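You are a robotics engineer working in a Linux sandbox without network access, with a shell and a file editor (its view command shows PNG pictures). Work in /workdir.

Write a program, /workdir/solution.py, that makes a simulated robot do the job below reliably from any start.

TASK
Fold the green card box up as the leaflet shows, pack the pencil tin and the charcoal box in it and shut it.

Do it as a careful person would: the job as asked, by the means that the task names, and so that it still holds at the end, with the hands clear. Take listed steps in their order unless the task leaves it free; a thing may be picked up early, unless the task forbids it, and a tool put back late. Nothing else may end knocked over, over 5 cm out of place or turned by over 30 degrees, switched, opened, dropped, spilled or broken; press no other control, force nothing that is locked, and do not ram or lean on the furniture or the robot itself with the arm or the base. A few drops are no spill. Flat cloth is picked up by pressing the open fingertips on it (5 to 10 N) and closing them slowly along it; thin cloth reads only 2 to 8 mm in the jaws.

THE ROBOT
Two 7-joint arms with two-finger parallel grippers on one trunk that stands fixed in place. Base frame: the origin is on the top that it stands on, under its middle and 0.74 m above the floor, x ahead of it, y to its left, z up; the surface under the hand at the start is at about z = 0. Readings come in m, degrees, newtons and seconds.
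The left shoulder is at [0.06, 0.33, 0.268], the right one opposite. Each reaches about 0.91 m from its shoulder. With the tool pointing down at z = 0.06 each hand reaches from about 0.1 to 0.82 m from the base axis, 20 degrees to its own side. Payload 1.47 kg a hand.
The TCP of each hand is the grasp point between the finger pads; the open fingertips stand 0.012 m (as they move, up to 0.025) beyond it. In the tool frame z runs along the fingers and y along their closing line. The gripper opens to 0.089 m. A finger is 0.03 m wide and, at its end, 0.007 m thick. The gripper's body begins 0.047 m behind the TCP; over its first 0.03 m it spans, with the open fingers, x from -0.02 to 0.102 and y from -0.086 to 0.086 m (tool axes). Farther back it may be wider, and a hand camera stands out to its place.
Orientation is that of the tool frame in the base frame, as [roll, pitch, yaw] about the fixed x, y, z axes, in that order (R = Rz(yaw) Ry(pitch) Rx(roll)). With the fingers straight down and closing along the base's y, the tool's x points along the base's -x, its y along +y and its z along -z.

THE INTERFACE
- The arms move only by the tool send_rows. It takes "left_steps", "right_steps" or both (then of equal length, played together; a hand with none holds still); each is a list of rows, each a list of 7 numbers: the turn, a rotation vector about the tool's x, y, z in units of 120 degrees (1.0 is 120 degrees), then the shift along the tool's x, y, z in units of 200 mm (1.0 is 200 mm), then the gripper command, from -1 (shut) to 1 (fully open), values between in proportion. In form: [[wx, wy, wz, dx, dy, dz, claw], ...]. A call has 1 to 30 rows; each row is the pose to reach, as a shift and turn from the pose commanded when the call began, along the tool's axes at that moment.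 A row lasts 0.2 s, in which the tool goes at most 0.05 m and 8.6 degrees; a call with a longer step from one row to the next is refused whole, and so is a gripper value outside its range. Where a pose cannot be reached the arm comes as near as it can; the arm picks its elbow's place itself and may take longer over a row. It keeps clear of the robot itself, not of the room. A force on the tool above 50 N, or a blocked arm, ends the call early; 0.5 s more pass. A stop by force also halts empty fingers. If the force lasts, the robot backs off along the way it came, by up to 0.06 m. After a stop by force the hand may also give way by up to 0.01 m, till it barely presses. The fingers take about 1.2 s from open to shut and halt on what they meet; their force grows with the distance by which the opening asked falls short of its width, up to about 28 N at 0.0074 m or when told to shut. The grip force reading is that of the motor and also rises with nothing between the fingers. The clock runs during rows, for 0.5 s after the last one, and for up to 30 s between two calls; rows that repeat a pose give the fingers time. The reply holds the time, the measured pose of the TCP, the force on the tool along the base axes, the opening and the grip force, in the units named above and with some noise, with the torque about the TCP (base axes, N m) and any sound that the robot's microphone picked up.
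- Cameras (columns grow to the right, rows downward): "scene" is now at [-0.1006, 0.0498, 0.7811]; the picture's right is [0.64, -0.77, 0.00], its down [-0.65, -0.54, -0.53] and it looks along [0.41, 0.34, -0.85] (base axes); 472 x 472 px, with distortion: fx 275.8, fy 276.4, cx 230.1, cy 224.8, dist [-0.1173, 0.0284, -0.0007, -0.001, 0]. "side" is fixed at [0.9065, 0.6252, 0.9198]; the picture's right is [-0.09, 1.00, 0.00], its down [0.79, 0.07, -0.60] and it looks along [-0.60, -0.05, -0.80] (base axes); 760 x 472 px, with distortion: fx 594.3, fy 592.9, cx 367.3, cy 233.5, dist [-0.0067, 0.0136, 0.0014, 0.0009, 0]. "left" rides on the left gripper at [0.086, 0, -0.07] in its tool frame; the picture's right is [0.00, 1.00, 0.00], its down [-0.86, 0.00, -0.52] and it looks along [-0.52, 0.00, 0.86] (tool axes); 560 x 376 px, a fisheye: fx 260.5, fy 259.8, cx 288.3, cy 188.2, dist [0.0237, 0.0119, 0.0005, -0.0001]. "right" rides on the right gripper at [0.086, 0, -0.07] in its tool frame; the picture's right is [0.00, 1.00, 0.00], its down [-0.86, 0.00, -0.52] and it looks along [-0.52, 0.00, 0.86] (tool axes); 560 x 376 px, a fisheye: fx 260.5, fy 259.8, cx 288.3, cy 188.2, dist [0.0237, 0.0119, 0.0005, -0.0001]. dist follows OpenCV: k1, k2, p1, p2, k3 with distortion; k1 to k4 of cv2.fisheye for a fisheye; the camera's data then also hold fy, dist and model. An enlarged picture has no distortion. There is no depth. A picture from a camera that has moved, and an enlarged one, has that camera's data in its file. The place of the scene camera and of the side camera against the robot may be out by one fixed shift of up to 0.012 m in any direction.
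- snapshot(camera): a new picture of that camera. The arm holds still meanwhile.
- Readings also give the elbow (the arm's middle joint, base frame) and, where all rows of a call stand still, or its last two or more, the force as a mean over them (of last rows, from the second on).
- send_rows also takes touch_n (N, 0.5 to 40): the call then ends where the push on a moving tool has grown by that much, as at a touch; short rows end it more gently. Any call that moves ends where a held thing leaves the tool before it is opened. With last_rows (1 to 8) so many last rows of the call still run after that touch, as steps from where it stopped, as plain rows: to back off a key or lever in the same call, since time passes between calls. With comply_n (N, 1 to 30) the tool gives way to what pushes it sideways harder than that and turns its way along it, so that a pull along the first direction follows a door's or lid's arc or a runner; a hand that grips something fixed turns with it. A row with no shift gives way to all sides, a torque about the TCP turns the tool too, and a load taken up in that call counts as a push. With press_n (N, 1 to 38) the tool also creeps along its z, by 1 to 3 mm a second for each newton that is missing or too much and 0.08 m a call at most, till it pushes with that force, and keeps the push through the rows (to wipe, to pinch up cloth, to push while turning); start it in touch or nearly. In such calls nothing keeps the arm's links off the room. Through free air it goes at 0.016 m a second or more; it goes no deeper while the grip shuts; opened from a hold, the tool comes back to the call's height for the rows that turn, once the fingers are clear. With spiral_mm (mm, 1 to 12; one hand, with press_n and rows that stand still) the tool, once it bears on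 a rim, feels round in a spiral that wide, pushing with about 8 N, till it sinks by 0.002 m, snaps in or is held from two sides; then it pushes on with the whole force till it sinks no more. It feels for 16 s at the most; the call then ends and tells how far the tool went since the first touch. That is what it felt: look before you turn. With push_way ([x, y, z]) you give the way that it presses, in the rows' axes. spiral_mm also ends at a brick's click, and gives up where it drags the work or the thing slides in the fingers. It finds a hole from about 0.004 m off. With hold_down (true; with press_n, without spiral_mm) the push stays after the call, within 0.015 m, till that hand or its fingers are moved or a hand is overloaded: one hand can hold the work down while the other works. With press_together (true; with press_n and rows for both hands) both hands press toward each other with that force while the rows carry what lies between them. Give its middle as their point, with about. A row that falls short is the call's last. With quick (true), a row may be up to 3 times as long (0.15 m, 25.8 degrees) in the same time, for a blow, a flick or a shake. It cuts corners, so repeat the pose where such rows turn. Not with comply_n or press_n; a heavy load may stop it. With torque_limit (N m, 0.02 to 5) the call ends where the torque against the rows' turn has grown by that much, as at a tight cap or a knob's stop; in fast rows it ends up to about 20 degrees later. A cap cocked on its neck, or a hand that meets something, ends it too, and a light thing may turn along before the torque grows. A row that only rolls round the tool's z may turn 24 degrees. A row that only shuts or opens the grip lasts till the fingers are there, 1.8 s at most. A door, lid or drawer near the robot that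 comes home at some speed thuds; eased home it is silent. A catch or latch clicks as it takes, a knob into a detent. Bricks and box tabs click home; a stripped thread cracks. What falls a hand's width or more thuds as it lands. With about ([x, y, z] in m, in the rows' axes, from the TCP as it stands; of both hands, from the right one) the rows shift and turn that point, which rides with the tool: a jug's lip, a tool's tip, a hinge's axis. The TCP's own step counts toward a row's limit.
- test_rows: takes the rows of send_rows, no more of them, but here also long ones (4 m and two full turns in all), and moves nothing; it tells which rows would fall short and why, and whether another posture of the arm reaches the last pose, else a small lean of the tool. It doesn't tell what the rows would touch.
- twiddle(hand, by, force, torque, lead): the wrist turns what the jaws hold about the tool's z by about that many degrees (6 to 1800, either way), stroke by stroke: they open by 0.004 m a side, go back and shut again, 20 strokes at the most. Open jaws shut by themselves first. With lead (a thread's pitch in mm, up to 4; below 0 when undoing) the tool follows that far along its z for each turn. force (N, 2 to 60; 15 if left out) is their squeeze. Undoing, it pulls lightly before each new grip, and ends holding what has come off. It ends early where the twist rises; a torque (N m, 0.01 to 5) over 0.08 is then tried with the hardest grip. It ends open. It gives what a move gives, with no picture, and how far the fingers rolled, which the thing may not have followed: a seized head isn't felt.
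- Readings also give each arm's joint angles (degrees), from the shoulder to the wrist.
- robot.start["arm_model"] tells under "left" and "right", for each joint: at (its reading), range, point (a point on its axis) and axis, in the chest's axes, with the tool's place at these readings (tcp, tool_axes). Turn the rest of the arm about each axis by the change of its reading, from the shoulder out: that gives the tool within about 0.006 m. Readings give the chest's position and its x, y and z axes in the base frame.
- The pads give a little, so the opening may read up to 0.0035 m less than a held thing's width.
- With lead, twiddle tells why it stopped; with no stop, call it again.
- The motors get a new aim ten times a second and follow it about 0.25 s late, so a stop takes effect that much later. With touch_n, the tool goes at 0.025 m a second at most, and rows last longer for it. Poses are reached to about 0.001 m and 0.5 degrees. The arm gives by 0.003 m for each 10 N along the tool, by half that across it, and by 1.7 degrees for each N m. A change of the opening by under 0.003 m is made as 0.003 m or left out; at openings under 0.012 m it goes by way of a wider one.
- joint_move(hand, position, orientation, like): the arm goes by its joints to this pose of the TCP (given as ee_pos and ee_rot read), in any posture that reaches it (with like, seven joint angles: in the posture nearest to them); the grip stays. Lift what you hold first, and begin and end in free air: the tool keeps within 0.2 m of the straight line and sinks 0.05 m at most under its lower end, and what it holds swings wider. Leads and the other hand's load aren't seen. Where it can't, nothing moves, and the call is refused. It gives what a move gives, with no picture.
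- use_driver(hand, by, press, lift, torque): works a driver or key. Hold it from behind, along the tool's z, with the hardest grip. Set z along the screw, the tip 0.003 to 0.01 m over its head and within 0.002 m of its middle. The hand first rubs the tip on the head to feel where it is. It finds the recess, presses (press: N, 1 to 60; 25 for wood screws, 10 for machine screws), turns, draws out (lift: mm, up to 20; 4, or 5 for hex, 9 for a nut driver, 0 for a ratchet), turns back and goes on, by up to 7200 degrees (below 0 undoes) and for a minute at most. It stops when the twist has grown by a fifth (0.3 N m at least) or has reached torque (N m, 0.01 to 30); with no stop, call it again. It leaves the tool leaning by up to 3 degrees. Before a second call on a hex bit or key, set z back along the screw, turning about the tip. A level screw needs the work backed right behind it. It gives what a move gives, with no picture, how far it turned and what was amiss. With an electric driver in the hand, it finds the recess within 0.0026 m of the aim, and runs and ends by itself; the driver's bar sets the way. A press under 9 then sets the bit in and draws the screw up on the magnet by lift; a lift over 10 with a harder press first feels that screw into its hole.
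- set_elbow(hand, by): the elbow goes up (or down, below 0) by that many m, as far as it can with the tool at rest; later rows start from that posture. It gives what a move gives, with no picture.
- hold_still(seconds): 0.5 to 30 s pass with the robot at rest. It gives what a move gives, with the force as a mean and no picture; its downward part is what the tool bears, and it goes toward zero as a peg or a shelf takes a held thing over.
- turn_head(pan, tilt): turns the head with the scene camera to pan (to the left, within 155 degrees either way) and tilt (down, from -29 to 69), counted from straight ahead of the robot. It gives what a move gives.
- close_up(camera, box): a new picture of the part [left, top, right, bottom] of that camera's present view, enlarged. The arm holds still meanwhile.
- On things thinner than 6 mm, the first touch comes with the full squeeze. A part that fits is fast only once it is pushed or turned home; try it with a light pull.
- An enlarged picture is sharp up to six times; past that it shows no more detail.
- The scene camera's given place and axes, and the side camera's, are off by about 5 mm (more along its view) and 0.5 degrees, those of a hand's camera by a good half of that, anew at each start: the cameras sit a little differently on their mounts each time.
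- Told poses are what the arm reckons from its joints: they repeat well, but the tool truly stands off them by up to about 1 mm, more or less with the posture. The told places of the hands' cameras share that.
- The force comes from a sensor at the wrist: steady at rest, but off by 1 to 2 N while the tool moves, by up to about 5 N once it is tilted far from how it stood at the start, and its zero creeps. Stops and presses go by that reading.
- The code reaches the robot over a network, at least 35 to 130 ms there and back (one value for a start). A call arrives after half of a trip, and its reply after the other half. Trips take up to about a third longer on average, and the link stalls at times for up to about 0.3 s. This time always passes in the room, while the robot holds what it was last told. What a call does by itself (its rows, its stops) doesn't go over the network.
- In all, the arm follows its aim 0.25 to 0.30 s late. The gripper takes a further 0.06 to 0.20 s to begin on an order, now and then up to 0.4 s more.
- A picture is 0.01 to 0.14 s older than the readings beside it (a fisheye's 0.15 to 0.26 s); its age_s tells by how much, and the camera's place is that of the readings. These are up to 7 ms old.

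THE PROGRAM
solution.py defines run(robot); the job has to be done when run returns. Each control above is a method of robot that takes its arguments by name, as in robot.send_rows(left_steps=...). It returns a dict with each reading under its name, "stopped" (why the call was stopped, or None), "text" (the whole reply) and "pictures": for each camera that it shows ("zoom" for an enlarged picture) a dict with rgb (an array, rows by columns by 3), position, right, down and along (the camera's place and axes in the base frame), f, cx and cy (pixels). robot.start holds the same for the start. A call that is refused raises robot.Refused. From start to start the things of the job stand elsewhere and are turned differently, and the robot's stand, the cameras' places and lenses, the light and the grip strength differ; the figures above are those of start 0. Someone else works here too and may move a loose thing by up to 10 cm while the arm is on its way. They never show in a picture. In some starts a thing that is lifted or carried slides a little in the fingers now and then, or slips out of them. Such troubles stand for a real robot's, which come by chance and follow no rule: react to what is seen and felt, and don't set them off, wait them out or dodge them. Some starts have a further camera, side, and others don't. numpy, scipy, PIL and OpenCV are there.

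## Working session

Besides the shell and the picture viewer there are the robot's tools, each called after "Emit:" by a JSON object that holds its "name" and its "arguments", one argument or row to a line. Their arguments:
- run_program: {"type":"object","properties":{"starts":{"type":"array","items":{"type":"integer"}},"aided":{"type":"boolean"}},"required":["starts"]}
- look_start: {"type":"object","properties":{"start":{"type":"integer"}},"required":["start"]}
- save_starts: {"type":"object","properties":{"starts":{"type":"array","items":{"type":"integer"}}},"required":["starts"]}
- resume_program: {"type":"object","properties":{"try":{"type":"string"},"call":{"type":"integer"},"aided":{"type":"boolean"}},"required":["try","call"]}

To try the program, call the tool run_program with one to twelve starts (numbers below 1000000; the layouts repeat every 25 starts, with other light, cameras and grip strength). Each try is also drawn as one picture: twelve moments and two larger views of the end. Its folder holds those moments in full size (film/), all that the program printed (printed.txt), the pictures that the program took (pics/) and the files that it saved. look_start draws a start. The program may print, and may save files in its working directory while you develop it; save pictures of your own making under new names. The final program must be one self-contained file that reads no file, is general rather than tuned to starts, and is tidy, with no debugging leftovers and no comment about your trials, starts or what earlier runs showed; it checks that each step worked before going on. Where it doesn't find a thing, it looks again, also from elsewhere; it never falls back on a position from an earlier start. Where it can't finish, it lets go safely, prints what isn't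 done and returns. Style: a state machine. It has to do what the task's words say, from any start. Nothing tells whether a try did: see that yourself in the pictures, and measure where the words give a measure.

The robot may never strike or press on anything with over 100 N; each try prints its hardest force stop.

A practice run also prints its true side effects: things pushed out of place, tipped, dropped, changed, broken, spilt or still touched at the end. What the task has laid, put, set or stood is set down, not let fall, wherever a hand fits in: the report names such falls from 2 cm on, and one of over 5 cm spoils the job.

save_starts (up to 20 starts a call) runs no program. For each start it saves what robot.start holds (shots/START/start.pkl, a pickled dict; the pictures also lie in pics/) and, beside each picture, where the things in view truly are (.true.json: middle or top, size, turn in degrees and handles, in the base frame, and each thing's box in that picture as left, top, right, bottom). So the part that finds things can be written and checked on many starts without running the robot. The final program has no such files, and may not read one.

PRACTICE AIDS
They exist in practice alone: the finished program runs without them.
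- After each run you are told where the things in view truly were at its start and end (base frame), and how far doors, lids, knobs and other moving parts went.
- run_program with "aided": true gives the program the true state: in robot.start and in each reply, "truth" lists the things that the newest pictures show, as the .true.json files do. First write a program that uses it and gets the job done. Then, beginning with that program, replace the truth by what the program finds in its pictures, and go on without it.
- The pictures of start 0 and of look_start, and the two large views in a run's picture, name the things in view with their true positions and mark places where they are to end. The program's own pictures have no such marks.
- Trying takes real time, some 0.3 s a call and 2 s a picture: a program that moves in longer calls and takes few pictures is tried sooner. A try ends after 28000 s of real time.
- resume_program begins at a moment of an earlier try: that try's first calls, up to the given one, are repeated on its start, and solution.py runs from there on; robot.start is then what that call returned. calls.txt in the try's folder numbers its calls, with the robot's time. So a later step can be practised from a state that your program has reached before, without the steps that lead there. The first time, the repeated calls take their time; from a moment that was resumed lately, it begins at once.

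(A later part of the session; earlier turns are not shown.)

```bash
cd /workdir && cat src/60_skills*
```

```text
# ---------------------------------------------------------------------------------- handiwork

HOLD_FORCE, DRAG_FORCE, EAR_FOLD, GRASP_Z = 26, 8, 162, 0.004
FOLDS = {"side": (152, 8, 4.5), "wing": (157, 8, 4.5), "flap": (112, 1, 16)}    # over-fold to, seconds there, hand's tilt


class Hands:
    """What the hands do to the box and to the loose things."""

    def __init__(self, arms, eyes):
        self.arms, self.eyes = arms, eyes
        self.station, self.planned = None, None
        self.holding, self.push_way, self.source = None, None, None
        self.follows, self.stroked, self.idle_force = 0.65, set(), None

    def box(self):
        return self.eyes.box()

    def begin(self, station):
        self.station, self.planned = station, self.box()

    def obstacle(self, room=0.01):
        """A loose thing that is in the way of the step in hand, or None."""
        others = {name: place for name, place in self.eyes.loose().items() if name != self.station.name or len(self.station.route) > 1}
        return next((name for name, place in others.items() if self.station.room_for(name, place[None])[0] < room), None)

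    def approach(self, hand, hover, then, within=FINE, views=4):
        """Takes the hand to hover(), a pose and opening by the box, and corrects it by a fresh look."""
        arms = self.arms
        for slack in (1.0, 0.15, 0.15):
            arms.travel(hand, *hover(), then)
            there = arms.aim[hand]
            self.eyes.look_at_box(within=within if slack == 1 else ROUGH, slack=slack, views=views)
            distance, angle = gap(self.box(), self.planned)
            if distance > 0.012 or angle > 4 or self.obstacle(0.003):
                raise Changed("something has been moved")
            if gap(there, arms.aim[hand])[0] < 0.005:
                return arms.move(hand, hover(), step=0.01)
        return arms.travel(hand, *hover(), then)

    # -- holding the card down

    def holds_for(self, station):
        return self.holding == (station.hands[STEADY], station.poses[0][0].tolist())

    def hold(self, station):
        arms, hand, M = self.arms, station.hands[STEADY], station.poses[0][0]
        if self.holding:
            return

        def at(z):
            return self.box() @ shift(z=z) @ M

        self.approach(hand, lambda: (at(0.09), 0), [at(0.004)], ROUGH)
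        if arms.move(hand, at(0.012), step=0.005, touch_n=6):
            raise Failed("something is in the holding hand's way")
        arms.move(hand, at(0.004), step=0.003)
        fingers = at(0)[:3, 2]
        self.push_way = unit(-UP - 0.35 * unit(fingers * [1, 1, 0]))
        arms.busy, self.holding = hand, (hand, M.tolist())
        force = HOLD_FORCE * min(1, (0.8 / norm((at(0)[:3, 3] - SHOULDER[hand])[:2])) ** 2.5)
        arms.move(hand, pause=10, press_n=force, hold_down=True, push_way=(at(0)[:3, :3].T @ self.push_way).tolist())
        if arms.force(hand)[2] < HOLD_FORCE / 2:
            raise Failed("the holding hand doesn't bear on the card")
        self.eyes.tie(hand)

    def release(self):
        """Tells whether a hand was holding the card down."""
        if not self.holding:
            return False
        arms, hand = self.arms, self.holding[0]
        path = pose(p=np.linspace(0, 0.08, 3)[:, None] * UP - 0.018 * self.push_way) @ arms.pose(hand)
        arms.make_room(hand, path, 0)
        self.eyes.tie(None)
        self.holding, arms.busy, arms.aim[hand] = None, None, arms.pose(hand)
        arms.move(hand, *path, step=0.02)
        arms.arrive(hand, 0.003)
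        return True

    # -- folding

    def land(self, hand, at, then, within=FINE):
        """Sets the fingertips on the table and tells at what height they met it; at(z) is the pose for a height."""
        arms = self.arms
        self.approach(hand, lambda: at(0.085), then, within)
        if arms.move(hand, at(0.025), at(0.007), step=0.005, touch_n=5):
            raise Failed("the fingers came down on something")
        arms.arrive(hand)
        self.idle_force = arms.force(hand)
        arms.move(hand, at(-0.004), step=0.003, touch_n=1.5)
        height = arms.aim[hand][2, 3] - at(0)[0][2, 3]
        if height > 0.0026 and self.station.name not in self.stroked:
            raise Failed("the fingers came down on the card")
        return height if height < 0.0026 else 0.001

    def bears(self, hand, crease, most):
        """Whether a lifted panel pushes back on the finger. From now on it may not lie flat."""
        self.stroked.add(self.station.name)
        return 1.2 < (self.arms.force(hand) - self.idle_force) @ (self.box() @ crease)[:3, 0] < most

    def fold(self, station):
        """Lifts a panel by its edge, folds it well past upright so that the crease takes a set, and lets it spring back."""
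        arms, hand, name, need = self.arms, station.hands[WORKING], station.name, station.stage.needs[1]
        goal, seconds, last_tilt = FOLDS[name.split()[-1]]
        crease, outline = PANELS[name][1:]
        first, last = apply(np.linalg.inv(crease), need.points[:2])
        length, crease = apply(np.linalg.inv(crease), outline)[:, 0].max(), crease @ shift(y=first[1])
        R, slide, width = crease[:3, :3].T @ station.turns[1], last[1] - first[1], need.width
        finger, radius = np.sign(R[0, 1]), (length + CARD) * sin(39) + 0.001

        def at(u, z, v=0.0, tilt=4.5):
            return self.box() @ crease @ tip(ry(tilt) @ R, (u, v, z), width, finger), width

        def lifting(angle):
            return at(length * cos(angle) - 0.0015 * sin(angle) - 0.011, table + (length + CARD) * sin(angle))

        def over(angle):
            return at(radius * cos(angle) + 0.0015 * sin(angle), table + 0.0015 + radius * sin(angle) - 0.0015 * cos(angle),
                      np.interp(angle, [85, 115], [0, slide]), last_tilt)

        def stand_up():
            """Tells whether the finger jammed on the way."""
            return arms.move(hand, at(0.002, table + radius, tilt=last_tilt), step=0.005, turn=3, pause=1, touch_n=7)

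        def folded():
            u, _, z = apply(np.linalg.inv(self.box() @ crease) @ arms.pose(hand), [tip_offset(arms.width(hand), finger)])[0]
            return np.degrees(np.arctan2(z - table - 0.0015, u) + np.arcsin(0.0015 / np.hypot(u, z)))

        if self.eyes.angles[name] < 45:
            table = self.land(hand, lambda z: at(length + 0.012, z), self.box() @ station.poses[1])
            for top in (30, 39, 39, 39, 39):
                arms.move(hand, at(length + 0.002, table), at(length - 0.0055, table), *map(lifting, np.linspace(0, top, 9)), pause=3)
                if self.bears(hand, crease, 9.5) and top > 35 and not stand_up():
                    break
                arms.move(hand, at(length + 0.008, table + length * sin(top)), at(length + 0.008, table + 0.0005), pause=1)
            else:
                raise Failed(f"the {name} doesn't come up")
        else:
            table, outside = 0.0007, length * cos(self.eyes.angles[name]) + 0.016
            self.approach(hand, lambda: at(outside, 0.085), self.box() @ station.poses[1])
            arms.move(hand, at(outside, table + radius), step=0.01)
            if stand_up():
                raise Failed(f"the {name} doesn't give way")
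        angle = goal
        arms.move(hand, *map(over, np.linspace(90, angle, 9)[1:]), step=0.02, pause=1)
        while folded() < goal - 1 and angle < goal + 20:
            angle += min(8, 1.2 * (goal - folded()))
            arms.move(hand, over(angle), pause=2)
        arms.wait(seconds)
        arms.move(hand, *map(over, np.arange(angle - 15, 114, -15)),
                  *[at(u, z, slide, last_tilt) for u, z in ((0, radius), (0.012, radius), (0.025, 0.085))], step=0.02)

    def ear(self, station):
        """Sweeps an ear round its upright crease with the shut fingers, then sets its side wall upright again."""
        arms, hand, R = self.arms, station.hands[WORKING], station.turns[1]
        s, end = np.sign(station.stage.needs[1].points[0, :2])

        def at(angle, off=0.0015, z=0.01):
            along, outward = np.array([-s * sin(angle), end * cos(angle), 0]), np.array([s * cos(angle), end * sin(angle), 0])
            corner = np.clip(4 * R.T @ outward, -1, 1) * [0.015, 0.012, 0]
            return self.box() @ tip(R, np.array([s * 0.0865, end * 0.0782, z]) + 0.042 * along + off * outward + R @ corner)

        def beside(x, z):
            return self.box() @ tip(R, (s * (x + (0.015 if abs(R[0, 0]) > 0.5 else 0.012)), end * 0.05, z))

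        start = np.clip(self.eyes.angles[station.name] + 3, -25, 55)
        self.approach(hand, lambda: (at(start, 0.022, 0.075), 0), self.box() @ station.poses[1])
        if arms.move(hand, at(start, 0.022), step=0.005, touch_n=5):
            raise Failed("the fingers came down on something")
        arms.move(hand, *map(at, np.linspace(start, 90, 8)), *map(at, np.linspace(90, EAR_FOLD, 8)[1:]))
        arms.wait(5)
        arms.move(hand, *map(at, np.linspace(EAR_FOLD, 70, 6)[1:]), at(70, z=0.075), beside(0.11, 0.075), beside(0.11, 0.035))
        arms.move(hand, beside(0.085, 0.035), step=0.01, pause=1)
        arms.move(hand, beside(0.11, 0.035), beside(0.11, 0.085), step=0.02)

    def front_wall(self, station):
        """Stands the front wall up, rolls its top and the inner wall over the ears, and presses the tabs into their slots."""
        arms, hand, crease = self.arms, station.hands[WORKING], PANELS["front wall"][1]
        R, length = crease[:3, :3].T @ station.turns[1], 0.1025
        outer = np.sign(R[0, 1])

        def at(u, z, tilt=6.5, width=0.04, finger=outer):
            return self.box() @ crease @ tip(ry(tilt) @ R, (u, 0, z), width, finger), width

        def arc(hinge, radius, angles):
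            return [at(hinge + radius * cos(a) - 0.0015 * sin(a), table + (radius + 0.002) * sin(a)) for a in angles]

        def top(angle, depth=0.0):
            return at(-0.002 - 0.021 * sin(angle) + (0.002 - depth) * cos(angle),
                      0.0507 + 0.021 * cos(angle) + (0.002 - depth) * sin(angle), 2)

        def inner(u, z, tilt=0.0, width=0.028):
            return at(u, z, tilt, width, -outer)

        def rolling(angle):
            u, z = -0.0066 - 0.041 * cos(angle) - 0.0005 * sin(angle), 0.0515 - 0.041 * sin(angle) + 0.0005 * cos(angle)
            across = np.array([0.002 - u, z - np.interp(angle, [10, 68], [0.025, 0.0135])])
            return inner(u, z, heading(across), norm(across))

        if self.eyes.angles["front wall"] < 25:
            table = self.land(hand, lambda z: at(length + 0.012, z), self.box() @ station.poses[1])
            for _ in range(3):
                enter = [at(u, table) for u in (length + 0.002, length - 0.0055, length - 0.011)]
                arms.move(hand, *enter, *arc(0.0525, 0.039, np.linspace(0, 48, 11)), pause=1)
                arms.move(hand, at(length + 0.008, table + 0.029), at(length + 0.008, table + 0.0005), pause=1)
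                arms.move(hand, *enter, *arc(0, length - 0.013, np.r_[0, np.linspace(0, 45, 12)]), pause=3)
                if self.bears(hand, crease, 8):
                    break
                arms.move(hand, at(length + 0.008, 0.065), at(length + 0.008, table + 0.0005), pause=1)
            else:
                raise Failed("the front wall doesn't come up")
            arms.move(hand, at(0.045, 0.045), at(0.025, 0.042), at(0.002, 0.046), step=0.008, pause=15)
            arms.move(hand, at(0.002, 0.058), at(0, 0.071), *[top(a, 0.007) for a in np.linspace(0, 75, 13)[1:]])
            arms.wait(8)
            arms.move(hand, *map(top, (60, 30, 0)), at(0.04, 0.085), at(0.08, 0.085), inner(0.055, 0.085, 38, 0.054), pause=1)
        else:
            self.approach(hand, lambda: inner(0.08, 0.1, 38, 0.054), self.box() @ station.poses[1])
            arms.move(hand, inner(0.055, 0.085, 38, 0.054))
        path = ((0.02, 0.084), (-0.005, 0.082), (-0.027, 0.074), (-0.042, 0.06))
        arms.move(hand, *[inner(u, z, 38, 0.054) for u, z in path], step=0.008, pause=1)
        arms.move(hand, *map(rolling, (10, 25, 40, 55)), step=0.004, turn=4, pause=1)
        arms.move(hand, inner(-0.022, 0.012), inner(-0.0235, 0.0048), step=0.004, pause=1)
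        arms.move(hand, inner(-0.006, 0.0075, width=0), pause=1)
        pinched = arms.grip(hand, 0)
        arms.move(hand, inner(-0.018, 0.007, width=0.032), pause=1)
        arms.move(hand, inner(-0.018, 0.085, width=0.032), step=0.02)
        if pinched > 0.0125:
            raise Failed("the inner wall doesn't come home")
        arms.move(hand, inner(-0.008, 0.075, width=0), inner(-0.008, 0.06, width=0), pause=1)
        arms.move(hand, inner(-0.008, 0.05, width=0), step=0.003, touch_n=2)
        arms.move(hand, pause=20, press_n=15)
        arms.lift(hand, 0.11)

    def back_wall(self, station):
        """One hand tips the tray, the other reaches under the lid and carries it up and over to set the back wall's crease."""
        arms, (steady, hand) = self.arms, station.hands
        grip = tip(station.turns[0], (0, FRONT_WALL_Y, 0.03))

        def at(y, z):
            return self.box() @ tip(station.turns[1], (0, y, z))

        self.take_wall(steady, grip, self.box() @ station.poses[0])
        self.approach(hand, lambda: (at(0.36, 0.1), 0), self.box() @ station.poses[1], ROUGH)
        held = arms.aim[steady]
        self.eyes.tie(None)
        arms.move(steady, shift(z=0.002) @ self.box() @ about(rx(12), (0, -0.083, 0)) @ np.linalg.inv(self.box()) @ held, turn=3)
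        if arms.move(hand, at(0.36, 0.015), step=0.005, touch_n=5):
            raise Failed("the fingers came down on something")
        arms.move(hand, at(0.268, 0.015), step=0.025, pause=1)
        arms.move(steady, held, turn=3, pause=1)
        path = ((0.268, 0.03), (0.262, 0.055), (0.245, 0.085), (0.22, 0.11), (0.19, 0.13), (0.165, 0.135),
                (0.16, 0.1), (0.145, 0.06), (0.135, 0.03), (0.115, 0.033), (0.1, 0.038), (0.085, 0.04))
        arms.move(hand, *[at(y, z) for y, z in path], step=0.01)
        arms.wait(8)
        arms.move(hand, at(0.13, 0.04), at(0.18, 0.06), at(0.22, 0.08), at(0.26, 0.12), step=0.02)
        self.leave_wall(steady)

    def lid(self, station):
        """One hand swings the lid over and down; the other backs the box, then tucks the flap in behind the front wall."""
        arms, (steady, hand) = self.arms, station.hands
        wall, lid = self.eyes.angles["back wall"], self.eyes.angles["lid"]

        def face(y, z, tilt):
            return self.box() @ tip(leaning(90, tilt, 180), (0, y, z), x=-0.015)

        def on_lid(wall, lid, along, off=0.008):
            way, out = np.array([0, cos(wall + lid), sin(wall + lid)]), np.array([0, sin(wall + lid), -cos(wall + lid)])
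            hinge = np.array([0, 0.0815 + 0.0494 * cos(wall), 0.0015 + 0.0494 * sin(wall)])
            return self.box() @ tip(station.turns[1], hinge + along * way + off * out)

        def swing(*path):
            steps = [q for a, b in zip(path, path[1:]) for q in np.linspace(a, b, 5)[1:]]
            arms.move(hand, *[on_lid(*q) for q in steps], step=0.02, pause=1)

        self.approach(steady, lambda: (face(-0.12, 0.11, 25), 0), self.box() @ station.poses[0])
        if arms.move(steady, face(-0.11, 0.04, 25), step=0.005, touch_n=5):
            raise Failed("the fingers came down on something")
        arms.busy = steady
        self.approach(hand, lambda: (on_lid(wall - 3, lid - 7, 0.1, 0.03), 0), self.box() @ station.poses[1], ROUGH, views=0)
        arms.move(steady, face(-0.084, 0.04, 25), step=0.01)
        swing((wall - 3, lid - 7, 0.085), (max(wall, 60), max(lid, 22), 0.08), (max(wall, 78), max(lid, 22), 0.075),
              (90, max(lid, 22), 0.07), (90, max(lid, 40), 0.064), (90, 55, 0.06), (90, 65, 0.058), (90, 73, 0.058))
        arms.move(steady, face(-0.1, 0.04, 25), face(-0.1, 0.058, 10), step=0.01)
        arms.move(steady, face(-0.068, 0.058, 10), step=0.003, pause=1)
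        swing((90, 73, 0.058), (90, 78, 0.059), (90, 83, 0.06), (90, 88, 0.061), (90, 92, 0.062))
        arms.move(steady, face(-0.11, 0.06, 10), step=0.01)
        swing((90, 92, 0.062), (90, 97, 0.064), (90, 102, 0.066))
        arms.wait(3)
        arms.lift(hand, 0.15, step=0.01)
        arms.lift(steady, 0.13)
        arms.busy = None

    # -- moving the box

    def take_wall(self, hand, grip, then):
        arms = self.arms
        self.approach(hand, lambda: (shift(z=0.06) @ self.box() @ grip, 0.035), then, ROUGH)
        if arms.move(hand, self.box() @ grip, step=0.005, touch_n=4):
            raise Failed("the fingers came down on the wall")
        arms.busy = hand
        if not 0.0005 < arms.grip(hand, 0) < 0.013:
            raise Failed("the fingers don't hold the wall")
        self.eyes.tie(hand)

    def leave_wall(self, hand):
        self.eyes.tie(None)
        self.arms.busy = None
        self.arms.grip(hand, 0.035)
        self.arms.lift(hand, 0.12)

    def slide(self, route):
        """Takes the box by a wall and slides it along the route, as far as one grip reaches."""
        def reached(choice):
            free = self.arms.room.fit(choice[0], flat(route) @ choice[1], 0.035)[2]
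            count = np.argmin(np.r_[free > 0, False])
            return count, min(free[:count].min(initial=1), ENOUGH), self.eyes.knows_camera(choice[0])

        hand, grip = max(itertools.product(HANDS, wall_grips(self.eyes.angles)), key=reached)
        route = route[:reached((hand, grip))[0]]
        if len(route) < 2:
            raise Failed("no grip takes the box along its way")
        self.take_wall(hand, grip, flat(route) @ grip)
        card = apply(flat(route[::2]), card_points(self.eyes.angles, 0.05)).reshape(-1, 3)
        if apart(self.arms.balls(OTHER[hand]), (card, 0.0)) < 0.03:
            self.arms.give_way(OTHER[hand], (card, 0.0))
        self.arms.make_room(hand, flat(route) @ grip, 0.035)
        self.arms.move(hand, *flat(route[1:]) @ grip, step=0.015, turn=4, pause=1)
        self.leave_wall(hand)
        self.eyes.place = route[-1]

    def nudge(self, goal):
        """Turns the flat blank as the goal lies by pushing its edge, if a hand can, and tells whether one did."""
        arms, room, options = self.arms, self.arms.room, []
        turn, card = wrap(goal[2] - self.eyes.place[2]), card_points(self.eyes.angles, 0.05)
        for (edge, pivot, sign), part in itertools.product(edge_pushes(), (1, 0.5)):
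            motion = about(rz(np.linspace(0, part * turn, 5)), pivot)
            places = place_of(self.box() @ motion)
            left = card_room(room, card, rectangle(0.15, 0.15), places)
            for hand, camera in itertools.product(HANDS, range(0, 360, 90) if sign * turn > 0 else []):
                stroke = motion @ edge @ tip(down(camera), (-0.007 if camera % 180 else -0.015, 0, 0))
                poses = self.box() @ np.array([pose(p=-0.012 * edge[:3, 0]) @ stroke[0], *stroke])
                free = min(room.fit(hand, np.vstack([poses, shift(z=HOVER) @ poses[[0, -1]]]), 0)[2].min(),
                           room.on_table(poses[:, :3, 3]).min() - 0.01, left[2:].min() - 0.005, AMPLE)
                options.append((cramped(free) + norm(places[-1, :2] - goal[:2]) + 0.1 * (part < 1), hand, np.linalg.inv(self.box()) @ poses, motion[-1]))
        cost, hand, stroke, motion = min(options, key=lambda option: option[0])
        if np.isinf(cost):
            return False
        table = self.land(hand, lambda z: (self.box() @ shift(z=z) @ stroke[0], 0), self.box() @ stroke, ROUGH)
        arms.move(hand, *self.box() @ shift(z=table + 0.0003) @ stroke, step=0.005, pause=1)
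        arms.lift(hand, 0.12)
        self.eyes.place = place_of(self.box() @ motion)
        self.eyes.look_at_box(slack=4)
        return True

    def drag(self, goal):
        """Draws the flat blank toward the goal with the open fingertips; it follows them only in part."""
        arms, origin = self.arms, self.eyes.place
        for part in (1, 0.6, 0.3):
            wanted = part * (goal - origin) * [1, 1, 0]
            stroke = wanted / self.follows
            spots = apply(self.box(), DRAG_SPOTS) - np.clip(stroke - wanted, -0.04, 0.04) / 2 * (abs(DRAG_SPOTS[:, 1:2]) < 0.11)
            spots = spots[np.minimum(arms.room.on_table(spots), arms.room.on_table(spots + stroke)) > 0.04]
            strokes = np.array([[tip(down(camera), spot + s * stroke + z * UP, 0.06) for s in (0, 0.5, 1) for z in (0, HOVER)]
                                for spot in spots for camera in range(0, 360, 30)])
            free = np.array([arms.room.fit(hand, strokes, 0.06)[2].min(-1) for hand in HANDS]).T
            if free.max() > ENOUGH * (part - 0.3):
                break
        else:
            raise Failed("no hand can draw the blank along its way")
        best, which = np.unravel_index(np.argmax(np.minimum(free, AMPLE)), free.shape)
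        hand, start = HANDS[which], strokes[best, 0]
        self.approach(hand, lambda: (shift(z=0.08) @ start, 0.06), strokes[best], ROUGH)
        arms.move(hand, shift(z=0.03) @ start, step=0.02)
        arms.move(hand, shift(z=-0.004) @ start, step=0.004, touch_n=2)
        if arms.aim[hand][2, 3] > start[2, 3] + 0.006:
            raise Failed("the fingers came down on something")
        arms.move(hand, pause=8, press_n=DRAG_FORCE)
        arms.move(hand, pose(p=stroke) @ arms.aim[hand], step=0.005, pause=1, press_n=DRAG_FORCE)
        arms.lift(hand, 0.12)
        self.eyes.place = origin + wanted
        self.eyes.look_at_box(slack=3)
        if norm(stroke) > 0.03:
            self.follows = np.clip(dot(self.eyes.place - origin, stroke) / dot(stroke, stroke), 0.5, 0.9)

    # -- the loose things

    def grasp_room(self, name, hand, grasps, places):
        """For each place of the thing and each grasp, the room that the hand has."""
        poses = flat(places)[:, None] @ grasps
        centres, radii, free = self.arms.room.fit(hand, poses, ITEMS[name][1] + 0.024)
        return np.minimum(free, apart(some((centres, radii), LOWER_BALLS), (self.eyes.solid_points(name, 0.008, 0.012), -0.003)))

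    def pick(self, name, hand, grasp):
        """Takes the thing up by this grasp, a pose in its own frame."""
        arms, eyes, width, planned = self.arms, self.eyes, ITEMS[name][1], self.eyes.items[name]
        arms.travel(hand, shift(z=0.09) @ flat(planned) @ grasp, 0.08, [flat(planned) @ grasp])
        shots = [eyes.shot(hand)]
        if not eyes.spot_item(name, shots, planned):
            eyes.find_item(name, shots)
            raise Changed(f"the {name} has been moved")
        distance, angle = gap(flat(planned), flat(eyes.items[name]))
        if distance > 0.02 or angle > 15 or self.grasp_room(name, hand, grasp[None], eyes.items[name][None]).max() < 0:
            raise Changed(f"the {name} has been moved")
        M = flat(eyes.items[name]) @ grasp
        arms.move(hand, (shift(z=0.06) @ M, width + 0.024), step=0.015)
        if arms.move(hand, M, step=0.005, touch_n=4) and arms.aim[hand][2, 3] > M[2, 3] + 0.006:
            raise Failed(f"the fingers came down on the {name}")
        if not -0.005 < arms.grip(hand, 0) - width < 0.0015:
            raise Failed(f"the fingers don't hold the {name}")
        arms.loaded, self.source = hand, (name, M)
        eyes.taken.add(name)
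        arms.move(hand, shift(z=0.04) @ M, step=0.015)

    def set_down(self, name, M):
        """Lowers the thing in hand to that pose of the hand, and lets go of it once it lies there."""
        arms, hand, width = self.arms, self.arms.loaded, ITEMS[name][1]
        above = arms.aim[hand][2, 3]
        if arms.width(hand) < width - 0.006:
            raise Failed(f"the {name} is no longer in the fingers")
        arms.move(hand, shift(z=-0.008) @ M, step=0.004, touch_n=3)
        if 0.005 < arms.aim[hand][2, 3] - M[2, 3] < 0.03:
            arms.move(hand, pause=15, press_n=8)
        if arms.aim[hand][2, 3] - M[2, 3] > 0.014:
            raise Failed(f"the {name} came down on something")
        arms.loaded = None
        arms.grip(hand, width + 0.012)
        arms.lift(hand, above + 0.02)
        arms.grip(hand, 0.08)

    def put(self, name, M, place):
        """Sets the thing in hand down on the table at a place; M is the hand's pose there."""
        self.arms.travel(self.arms.loaded, shift(z=0.04) @ M, 0, [M])
        self.set_down(name, M)
        self.eyes.items[name] = place
        self.eyes.taken.discard(name)

    def put_in_box(self, name, M):
        """Sets the thing in hand down in the box, where M is the hand's pose, and looks whether it lies in its place."""
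        hand, eyes = self.arms.loaded, self.eyes

        def at(z):
            return shift(z=z) @ self.box() @ M

        self.approach(hand, lambda: (at(0.07), 0), [at(0)], ROUGH)
        self.set_down(name, at(0))
        eyes.items[name] = place = place_of(self.box() @ shift(y=PACKED_Y[name]))
        shots = [eyes.shot(hand)]
        if not eyes.spot_item(name, shots, place):
            eyes.find_item(name, shots)
        corners = apply(np.linalg.inv(flat(place)) @ flat(eyes.items[name]), rectangle(*ITEMS[name][:2]))
        if (abs(corners).max(0) > (0.088, ITEMS[name][1] / 2 + 0.016, 1)).any():
            raise Failed(f"the {name} doesn't lie in its place")

    def unload(self):
        """Takes a thing that is still in the fingers back to where it came from; one that is lost counts as loose again."""
        arms, hand, (name, M) = self.arms, self.arms.loaded, self.source
        place = self.eyes.items[name]
        if arms.width(hand) > ITEMS[name][1] - 0.006:
            arms.aim[hand] = arms.pose(hand)
            arms.lift(hand, 0.1)
            return self.put(name, M, place)
        arms.loaded = None
        self.eyes.taken.discard(name)
        self.eyes.items[name] = place_of(arms.pose(hand))
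        arms.lift(hand, 0.16)
        arms.grip(hand, 0.08)
        return self.eyes.find_item(name, [self.eyes.shot(hand)])


def item_grasps(name, tilts):
    """Grasps across the thing's width, in its own frame, the plainest first."""
    return np.array([tip(ry(tilt) @ down(camera), (x, 0, GRASP_Z + 0.015 * sin(abs(tilt))), ITEMS[name][1])
                     for tilt in tilts for x in (0, 0.02, -0.02) for camera in (0, 180)])
```

```bash
cd /workdir && cat src/10_geometry* src/20_room*
```

```text
"""Folds the green card box, packs the pencil tin and the charcoal box in it and shuts it.

In each step one hand (STEADY) holds the card while the other (WORKING) folds it; which is which depends on their reach.
The box's frame has its origin under the middle of the box's floor, y toward the lid, z up.
Lengths are in metres, angles in degrees, forces in newtons. Poses are 4 x 4 matrices.
"""
import contextlib
import itertools
import re

import cv2
import numpy as np
from scipy.ndimage import map_coordinates
from scipy.sparse import coo_matrix
from scipy.sparse.csgraph import dijkstra
from scipy.spatial import cKDTree
from scipy.spatial.transform import Rotation


class Failed(Exception):
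    """A step did not work."""


class Cramped(Failed):
    """An arm had less room than was reckoned with."""


class Changed(Failed):
    """Things don't lie as they did when the step was planned."""


# ---------------------------------------------------------------------------------- geometry

def sin(angle):
    return np.sin(np.radians(angle))


def cos(angle):
    return np.cos(np.radians(angle))


def wrap(angle):
    return (angle + 180) % 360 - 180


def heading(v):
    return np.degrees(np.arctan2(v[..., 1], v[..., 0]))


def norm(v):
    return np.sqrt(dot(v, v))


def unit(v):
    return v / (norm(v)[..., None] + 1e-12)


def dot(a, b):
    return np.einsum("...i,...i->...", a, b)


def spin(vector):
    """The rotation (or rotations) by a rotation vector."""
    return Rotation.from_rotvec(vector, degrees=True).as_matrix()


def rx(angle):
    return spin([angle, 0, 0])


def ry(angle):
    return spin(np.multiply.outer(angle, [0, 1.0, 0]))


def rz(angle):
    return spin(np.multiply.outer(angle, [0, 0, 1.0]))


def pose(R=np.eye(3), p=(0, 0, 0)):
    M = np.zeros(np.broadcast_shapes(np.shape(R)[:-2], np.shape(p)[:-1]) + (4, 4))
    M[..., :3, :3], M[..., :3, 3], M[..., 3, 3] = R, p, 1
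    return M


def shift(x=0.0, y=0.0, z=0.0):
    return pose(p=(x, y, z))


def flat(place):
    """The pose of a place (x, y, yaw) on the table."""
    place = np.asarray(place, float)
    return pose(rz(place[..., 2]), place * [1, 1, 0])


def place_of(M):
    return np.stack([M[..., 0, 3], M[..., 1, 3], heading(M[..., :3, 0])], -1)


def about(R, point):
    return pose(R, point - R @ np.asarray(point, float))


def apply(M, points):
    """Points (n x 3) carried by a pose, or by each of a stack of poses."""
    return np.asarray(points, float) @ np.swapaxes(M[..., :3, :3], -1, -2) + M[..., None, :3, 3]


def coordinates(M, points):
    """The x, y and z of points (in any shape) carried by a pose."""
    return np.tensordot(M[:3, :3], points, (1, -1)) + M[:3, 3].reshape([3] + [1] * (np.ndim(points) - 1))


def turn_between(A, B):
    return Rotation.from_matrix(A[:3, :3].T @ B[:3, :3]).as_rotvec(degrees=True)


def gap(A, B):
    return norm(A[:3, 3] - B[:3, 3]), norm(turn_between(A, B))


def between(A, B, s):
    return pose(A[:3, :3] @ spin(turn_between(A, B) * s), A[:3, 3] + (B[:3, 3] - A[:3, 3]) * s)


def rim(corners, spacing):
    """Points along a closed polygon, and the direction of its edge at each."""
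    points, ways = [], []
    for a, b in zip(corners, np.roll(corners, -1, 0)):
        n = max(1, round(norm(b - a) / spacing))
        points += [a + (b - a) * (i + 0.5) / n for i in range(n)]
        ways += [unit(b - a)] * n
    return np.array(points), np.array(ways)


def rectangle(length, width, z=0.0):
    return np.array([[sx * length / 2, sy * width / 2, z] for sx, sy in ((1, 1), (-1, 1), (-1, -1), (1, -1))])


# ---------------------------------------------------------------------------------- the things

CARD = 0.003
WALL_TOP = 0.0527
FRONT_WALL_Y = -0.0782
ITEMS = {"pencil tin": (0.128, 0.044, 0.017), "charcoal box": (0.115, 0.038, 0.018)}
PACKED_Y = {"pencil tin": -0.023, "charcoal box": 0.04}
LEAFLET = np.array([[0.21, -0.0965, 0.005], [0.21, 0.055, 0.267], [-0.21, 0.055, 0.267], [-0.21, -0.0965, 0.005]])


def card_panels():
    """name: (parent, frame of its crease with x toward the free edge, outline), all as the blank lies flat."""
    def mirrored(half):
        return half + [(-x, y) for x, y in reversed(half)]

    table = {
        "floor": (None, (0, 0, 0), mirrored([(86.5, -81.5), (86.5, 81.5)])),
        "front wall": ("floor", (0, -81.5, -90), mirrored([(88, -130.7), (88, -81.5)])),
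        "wall top": ("front wall", (0, -130.7, -90), mirrored([(83.6, -137.3), (83.6, -130.7)])),
        "inner wall": ("wall top", (0, -137.3, -90),
                       mirrored([(31, -184), (31, -187), (64, -187), (64, -184), (80.7, -184), (83.6, -137.3)])),
        "back wall": ("floor", (0, 81.5, 90), mirrored([(86.5, 81.5), (86.5, 130.9)])),
        "lid": ("back wall", (0, 130.9, 90), mirrored([(83, 130.9), (83, 283.7)])),
        "flap": ("lid", (0, 283.7, 90), mirrored([(77.7, 283.7), (65.5, 324)])),
    }
    for side, s in (("right", 1), ("left", -1)):
        for name, parent, (x, y, way), outline in (
                ("side", "floor", (86.5, 20, 0), [(86.5, -78.5), (136, -78.5), (136, 78.5), (86.5, 78.5)]),
                ("front ear", f"{side} side", (112, -78.2, -90),
                 [(90.5, -78.2), (90.5, -137), (123.5, -137), (134, -118), (134, -78.2)]),
                ("back ear", f"{side} side", (112, 78.2, 90),
                 [(134, 78.2), (134, 117.5), (123.5, 135), (90.5, 135), (90.5, 78.2)]),
                ("wing", "lid", (82, 235, 0),
                 [(82, 136), (96, 143), (111, 159), (123.3, 181), (123.3, 262), (82, 277.5)])):
            table[f"{side} {name}"] = (parent, (s * x, y, 90 + s * (way - 90)), [(s * u, v) for u, v in outline[::s]])
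    return {name: (parent, flat((x / 1000, y / 1000, way)), np.array([(u, v, 0) for u, v in outline]) / 1000)
            for name, (parent, (x, y, way), outline) in table.items()}


PANELS = card_panels()


def panel_poses(angles):
    """Where each panel is in the box's frame when the creases stand at these angles."""
    hinges = np.array([crease for _, crease, _ in PANELS.values()]) @ shift(z=CARD / 2)
    turns = hinges @ pose(ry([-angles.get(name, 0) for name in PANELS])) @ np.linalg.inv(hinges)
    poses = {None: np.eye(4)}
    for (name, (parent, _, _)), turn in zip(PANELS.items(), turns):
        poses[name] = poses[parent] @ turn
    return np.array([poses[name] for name in PANELS])


def card_points(angles, spacing=0.02, names=PANELS, inset=0.0):
    """Points on the edges of these panels and across them."""
    out = []
    for M, (name, (_, _, outline)) in zip(panel_poses(angles), PANELS.items()):
        edge, middle = np.vstack([outline, rim(outline, spacing)[0]]), outline.mean(0)
        if name in names:
            out.append(apply(M, np.vstack([edge + inset * unit(middle - edge), (edge + middle) / 2, middle])))
    return np.vstack(out)


# ---------------------------------------------------------------------------------- the hand

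def down(camera):
    """Fingers straight down, the hand's camera toward this heading."""
    return rz(camera) @ rx(180)


def leaning(way, tilt, camera=0):
    """Fingers tilted to point toward the heading way; camera 0 is on top, 180 underneath."""
    return rz(way) @ ry(-tilt) @ down(camera)


def tip(R, point, width=0.0, finger=0, x=0.0):
    """The hand's pose with its fingertips' middle (or the pad's end of finger +1 or -1) at the point."""
    return pose(R, np.asarray(point, float) - R @ tip_offset(width, finger, x))


def tip_offset(width, finger=0, x=0.0):
    return np.array([x, finger * width / 2, np.sqrt(0.055 ** 2 - (width / 2 - 0.0089) ** 2) - 0.0297])


# ---------------------------------------------------------------------------------- arms and room

SHOULDER = {"left": np.array([0.06, 0.33, 0.268]), "right": np.array([0.06, -0.33, 0.268])}
HANDS = ("left", "right")
OTHER = {"left": "right", "right": "left"}
UP = np.array([0.0, 0.0, 1.0])
MAST = [((0, 0, 0.1), (-0.13, 0, 0.75), 0.03), ((-0.06, 0, 0.09), (0.05, 0, 0.11), 0.04), ((0, 0, 0), (0, 0, 0.05), 0.055)]
COLUMN = {hand: (SHOULDER[hand] * [1, 1, 0], SHOULDER[hand], 0.068) for hand in HANDS}
PLUGS = [(foot + [0, 0, 0.025], foot + [-0.085, 0, 0.025], 0.025) for foot, _, _ in COLUMN.values()]
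TRAVEL_Z = 0.33

# The right arm: each joint's offset (across, along) from the one before, and balls (link, x, y, z, radius)
# that cover its links. The left arm is its mirror image.
JOINT_OFFSETS = ((0, 0), (0, 0), (0, 0), (0.0525, 0.293), (-0.0775, 0.3425), (0, 0), (-0.076, 0.2467))
JOINT_LIMITS = np.array([[-160, -110, -100, 0, -80, -60, -160], [160, 112, 100, 190, 80, 150, 160]])
MIRROR = {"right": np.ones(7), "left": np.array([-1, 1, -1, 1, -1, 1, -1])}
LINK_BALLS = np.array([
    (0, 0, 0, 0, 70), (0, 0, 76, 0, 61), (1, 0, 64, 100, 68), (1, 0, 0, 100, 55), (1, 7, 15, 182, 65), (2, 34, 14, 288, 72),
    (3, 0, -45, 0, 52), (3, -5, -100, 5, 54), (3, -60, -90, 65, 50), (3, -75, -40, 90, 50), (3, -82, 6, 121, 56),
    (4, 10, 6, -158, 42), (4, 0, -25, -80, 38), (4, 6, -45, 9, 36), (4, 9, 23, 3, 34), (5, -48, 8, 8, 37),
    (5, -76, 0, -4, 41), (5, -76, 0, 49, 42)]) / [1, 1000, 1000, 1000, 1000]
UPPER_BALLS, LOWER_BALLS, ARM_BALLS = 4, 12, len(LINK_BALLS)


def hand_balls(width):
    """Balls (x, y, z, radius) in the tool's frame that cover the hand."""
    balls = [(0.086, 0, -0.08, 0.025), (0.055, 0, -0.11, 0.016), (-0.04, 0, -0.1, 0.026)]
    for s in (1, -1):
        balls += [(0, s * 0.015, -0.135, 0.04), (0, s * 0.022, -0.08, 0.034), (0, s * (0.035 + 0.4 * width), -0.052, 0.018),
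                  (0, s * (width / 2 + 0.002), -0.02, 0.015), (0, s * width / 2, 0.008, 0.015)]
    return np.array(balls)


def links(hand, joints):
    """For each link, its x, y and z axes and a point on its joint's axis (the TCP for the last)."""
    (x, y, z), point, frames = np.eye(3), SHOULDER[hand], np.zeros(joints.shape + (4, 3))
    angles = (joints + [0, 0, 0, 0, 0, 0, 180])[..., None]
    for k, (across, along) in enumerate(JOINT_OFFSETS):
        c, s, point = cos(angles[..., k, :]), sin(angles[..., k, :]), point + across * x + along * z
        x, y, z = (c * x - s * z, y, c * z + s * x) if k % 2 else (c * x + s * y, c * y - s * x, z)
        for row, vector in enumerate((x, y, z, point)):
            frames[..., k, row, :] = vector
    return frames


def elbow_up(hand, poses):
    """The joint angles with the whole arm in one upright plane; exact unless the fingers lean out of it."""
    upper, fore, x, z = np.hypot(*JOINT_OFFSETS[3]), np.hypot(*JOINT_OFFSETS[4]), poses[..., :3, 0], poses[..., :3, 2]
    root = poses[..., :3, 3] - JOINT_OFFSETS[6][1] * z - SHOULDER[hand]
    outward = unit(root * [1, 1, 0])
    lean = np.degrees(np.arctan2(dot(z, outward), -z[..., 2]))
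    far, high = dot(root, outward) + JOINT_OFFSETS[6][0] * cos(lean), root[..., 2] + JOINT_OFFSETS[6][0] * sin(lean)
    span = np.clip(np.hypot(far, high), 0.06, 0.648)
    pitch = np.degrees(np.arctan2(far, high) - np.arccos((span ** 2 + upper ** 2 - fore ** 2) / (2 * span * upper))) - 10.16
    bend = np.degrees(np.arccos((span ** 2 - upper ** 2 - fore ** 2) / (2 * fore * upper))) + 22.91
    offset = unit(np.cross(z, np.cross(UP, outward)))
    roll = np.degrees(np.arctan2(dot(np.cross(offset, x), z), dot(offset, x)))
    return np.stack([heading(outward), pitch, 0 * pitch, bend, 0 * pitch, 180 - lean - pitch - bend, roll], -1)


def solve(hand, poses, seed=None):
    """The joint angles for these poses that take the least turning from the seed."""
    seed = elbow_up(hand, poses) if seed is None else seed
    joints, goals = np.array(seed).reshape(-1, 7), np.swapaxes(poses, -1, -2).reshape(-1, 4, 4)[..., :3]
    rows = np.nonzero(joints[:, 3] > 30)[0]
    for _ in range(7):
        frames = links(hand, joints[rows])
        error = np.hstack([goals[rows, 3] - frames[:, 6, 3], 0.125 * np.cross(frames[:, 6, :3], goals[rows, :3]).sum(1)])
        rows, frames, error = (part[norm(error) > 0.001] for part in (rows, frames, error))
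        if not len(rows):
            break
        axes = frames[:, range(7), [2, 1, 2, 1, 2, 1, 2]]
        J = np.concatenate([np.cross(axes, frames[:, 6:, 3] - frames[:, :, 3]), 0.25 * axes], -1)
        step = np.degrees(J @ np.linalg.solve(np.swapaxes(J, 1, 2) @ J + 2e-4 * np.eye(6), error[..., None]))[..., 0]
        joints[rows] += step * np.minimum(1, 25 / norm(step))[:, None]
    return joints.reshape(seed.shape)


def posture(hand, poses, width, joints=None):
    """Centres and radii of the balls of the arm and its hand, and the room left to its limits (below 0: out of reach)."""
    joints = solve(hand, poses) if joints is None else joints
    frames, tool = links(hand, joints), hand_balls(width)
    local = np.c_[LINK_BALLS[:, 1:4] * [1, MIRROR[hand][0], 1], np.ones(ARM_BALLS)]
    centres = (local[:, None] @ frames[..., LINK_BALLS[:, 0].astype(int), :, :])[..., 0, :]
    span, miss = norm(frames[..., 4, 3, :] - SHOULDER[hand]), norm(frames[..., 6, 3, :] - poses[..., :3, 3])
    slack = np.minimum.reduce([0.641 - span, span - 0.135, 0.1 - 20 * miss,
                               0.002 * np.minimum(joints - JOINT_LIMITS[0], JOINT_LIMITS[1] - joints).min(-1)])
    return np.concatenate([centres, apply(poses, tool[:, :3])], -2), np.r_[LINK_BALLS[:, 4], tool[:, 3]], slack


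def some(balls, start, stop=None):
    return balls[0][..., start:stop, :], balls[1][start:stop]


def behind_mast(hand, points):
    """Whether that arm has to pass between the mast and its own column to get to these points."""
    return MIRROR[hand][0] * heading(points - SHOULDER[hand]) > 105


def to_capsule(points, a, b, radius):
    a, way = np.array(a, float), np.subtract(b, a)
    s = np.clip((points - a) @ way / (way @ way), 0, 1)
    return norm(points - a - s[..., None] * way) - radius


def apart(balls, others):
    """The least distance between two sets of balls."""
    (a, ra), (b, rb) = balls[:2], others[:2]
    squares = dot(a, a)[..., :, None] + dot(b, b)[..., None, :] - 2 * a @ np.swapaxes(b, -1, -2)
    return (np.sqrt(abs(squares)) - ra[:, None] - rb).min((-1, -2))


class Room:
    """What is known to be table (a pose on its near edge with y across it, its extent and depth), and the leaflet."""

    def __init__(self, table, depth, leaflet):
        self.table, self.depth, self.leaflet = np.linalg.inv(table), depth, leaflet
        self.ends, self.caution = (np.inf, -np.inf), 0.0
        self.covers(np.vstack([apply(leaflet, rectangle(0.42, 0.193)), *(SHOULDER[hand] + rectangle(0.12, 0.12) for hand in HANDS)]))

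    def covers(self, points):
        """Takes note that the table reaches under these points."""
        x, y, _ = coordinates(self.table, points)
        self.ends, self.depth = (min(self.ends[0], x.min()), max(self.ends[1], x.max())), max(self.depth, y.max())

    def on_table(self, points):
        """How far inside the table's edges the points lie."""
        x, y, _ = coordinates(self.table, points)
        return np.minimum(np.minimum(x - self.ends[0], self.ends[1] - x), np.minimum(y, self.depth - y))

    def to_leaflet(self, points):
        x, y, z = coordinates(np.linalg.inv(self.leaflet), points)
        profile = np.maximum(np.maximum(-0.87 * (y + 0.099) + 0.493 * z, 0.988 * (y - 0.0965) + 0.154 * z), z - 0.267)
        beside = abs(x) - 0.21
        return np.where((profile > 0) & (beside > 0), np.hypot(profile, beside), np.maximum(profile, beside))

    def to_walls(self, points):
        """The distance to where a wall may stand behind or beside the table."""
        x, y, _ = coordinates(self.table, points)
        return np.minimum(np.minimum(x - self.ends[0], self.ends[1] - x) + 0.4, self.depth - y)

    def to_furniture(self, points):
        return np.minimum(self.to_walls(points), self.to_leaflet(points))

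    @staticmethod
    def to_robot(points, hands=HANDS):
        """The distance to the mast and to these arms' columns."""
        return np.minimum.reduce([to_capsule(points, *part) for part in MAST + PLUGS + [COLUMN[hand] for hand in hands]])

    def gaps(self, hand, poses, width, joints=None):
        """The arm's balls at these poses, and the room left to its limits and to the robot itself,
        then that of the hand and of the elbow to the leaflet, then theirs to the walls."""
        *balls, slack = posture(hand, poses, width, joints)
        (tool, radii), (elbow, thick) = some(balls, LOWER_BALLS), some(balls, UPPER_BALLS, LOWER_BALLS)
        robot = np.minimum.reduce([(self.to_robot(tool) - radii).min(-1), (self.to_robot(elbow, []) - thick).min(-1),
                                   apart((tool, radii), some(balls, 0, UPPER_BALLS)) + 0.005,
                                   apart(balls, (SHOULDER[OTHER[hand]][None], 0.09))])
        furniture = [(to(part) - r).min(-1) for to in (self.to_leaflet, self.to_walls) for part, r in ((tool, radii), (elbow, thick))]
        return *balls, np.stack([slack - self.caution, robot - self.caution, *furniture], -1)

    def fit(self, hand, poses, width):
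        """The arm's balls at these poses, and the least room that it has. An elbow that has to swing far out counts as cramped."""
        joints = solve(hand, poses)
        centres, radii, gaps = self.gaps(hand, poses, width, joints)
        return centres, radii, np.minimum(gaps.min(-1), 0.001 * (45 - abs(joints[..., 2])) - self.caution)
```

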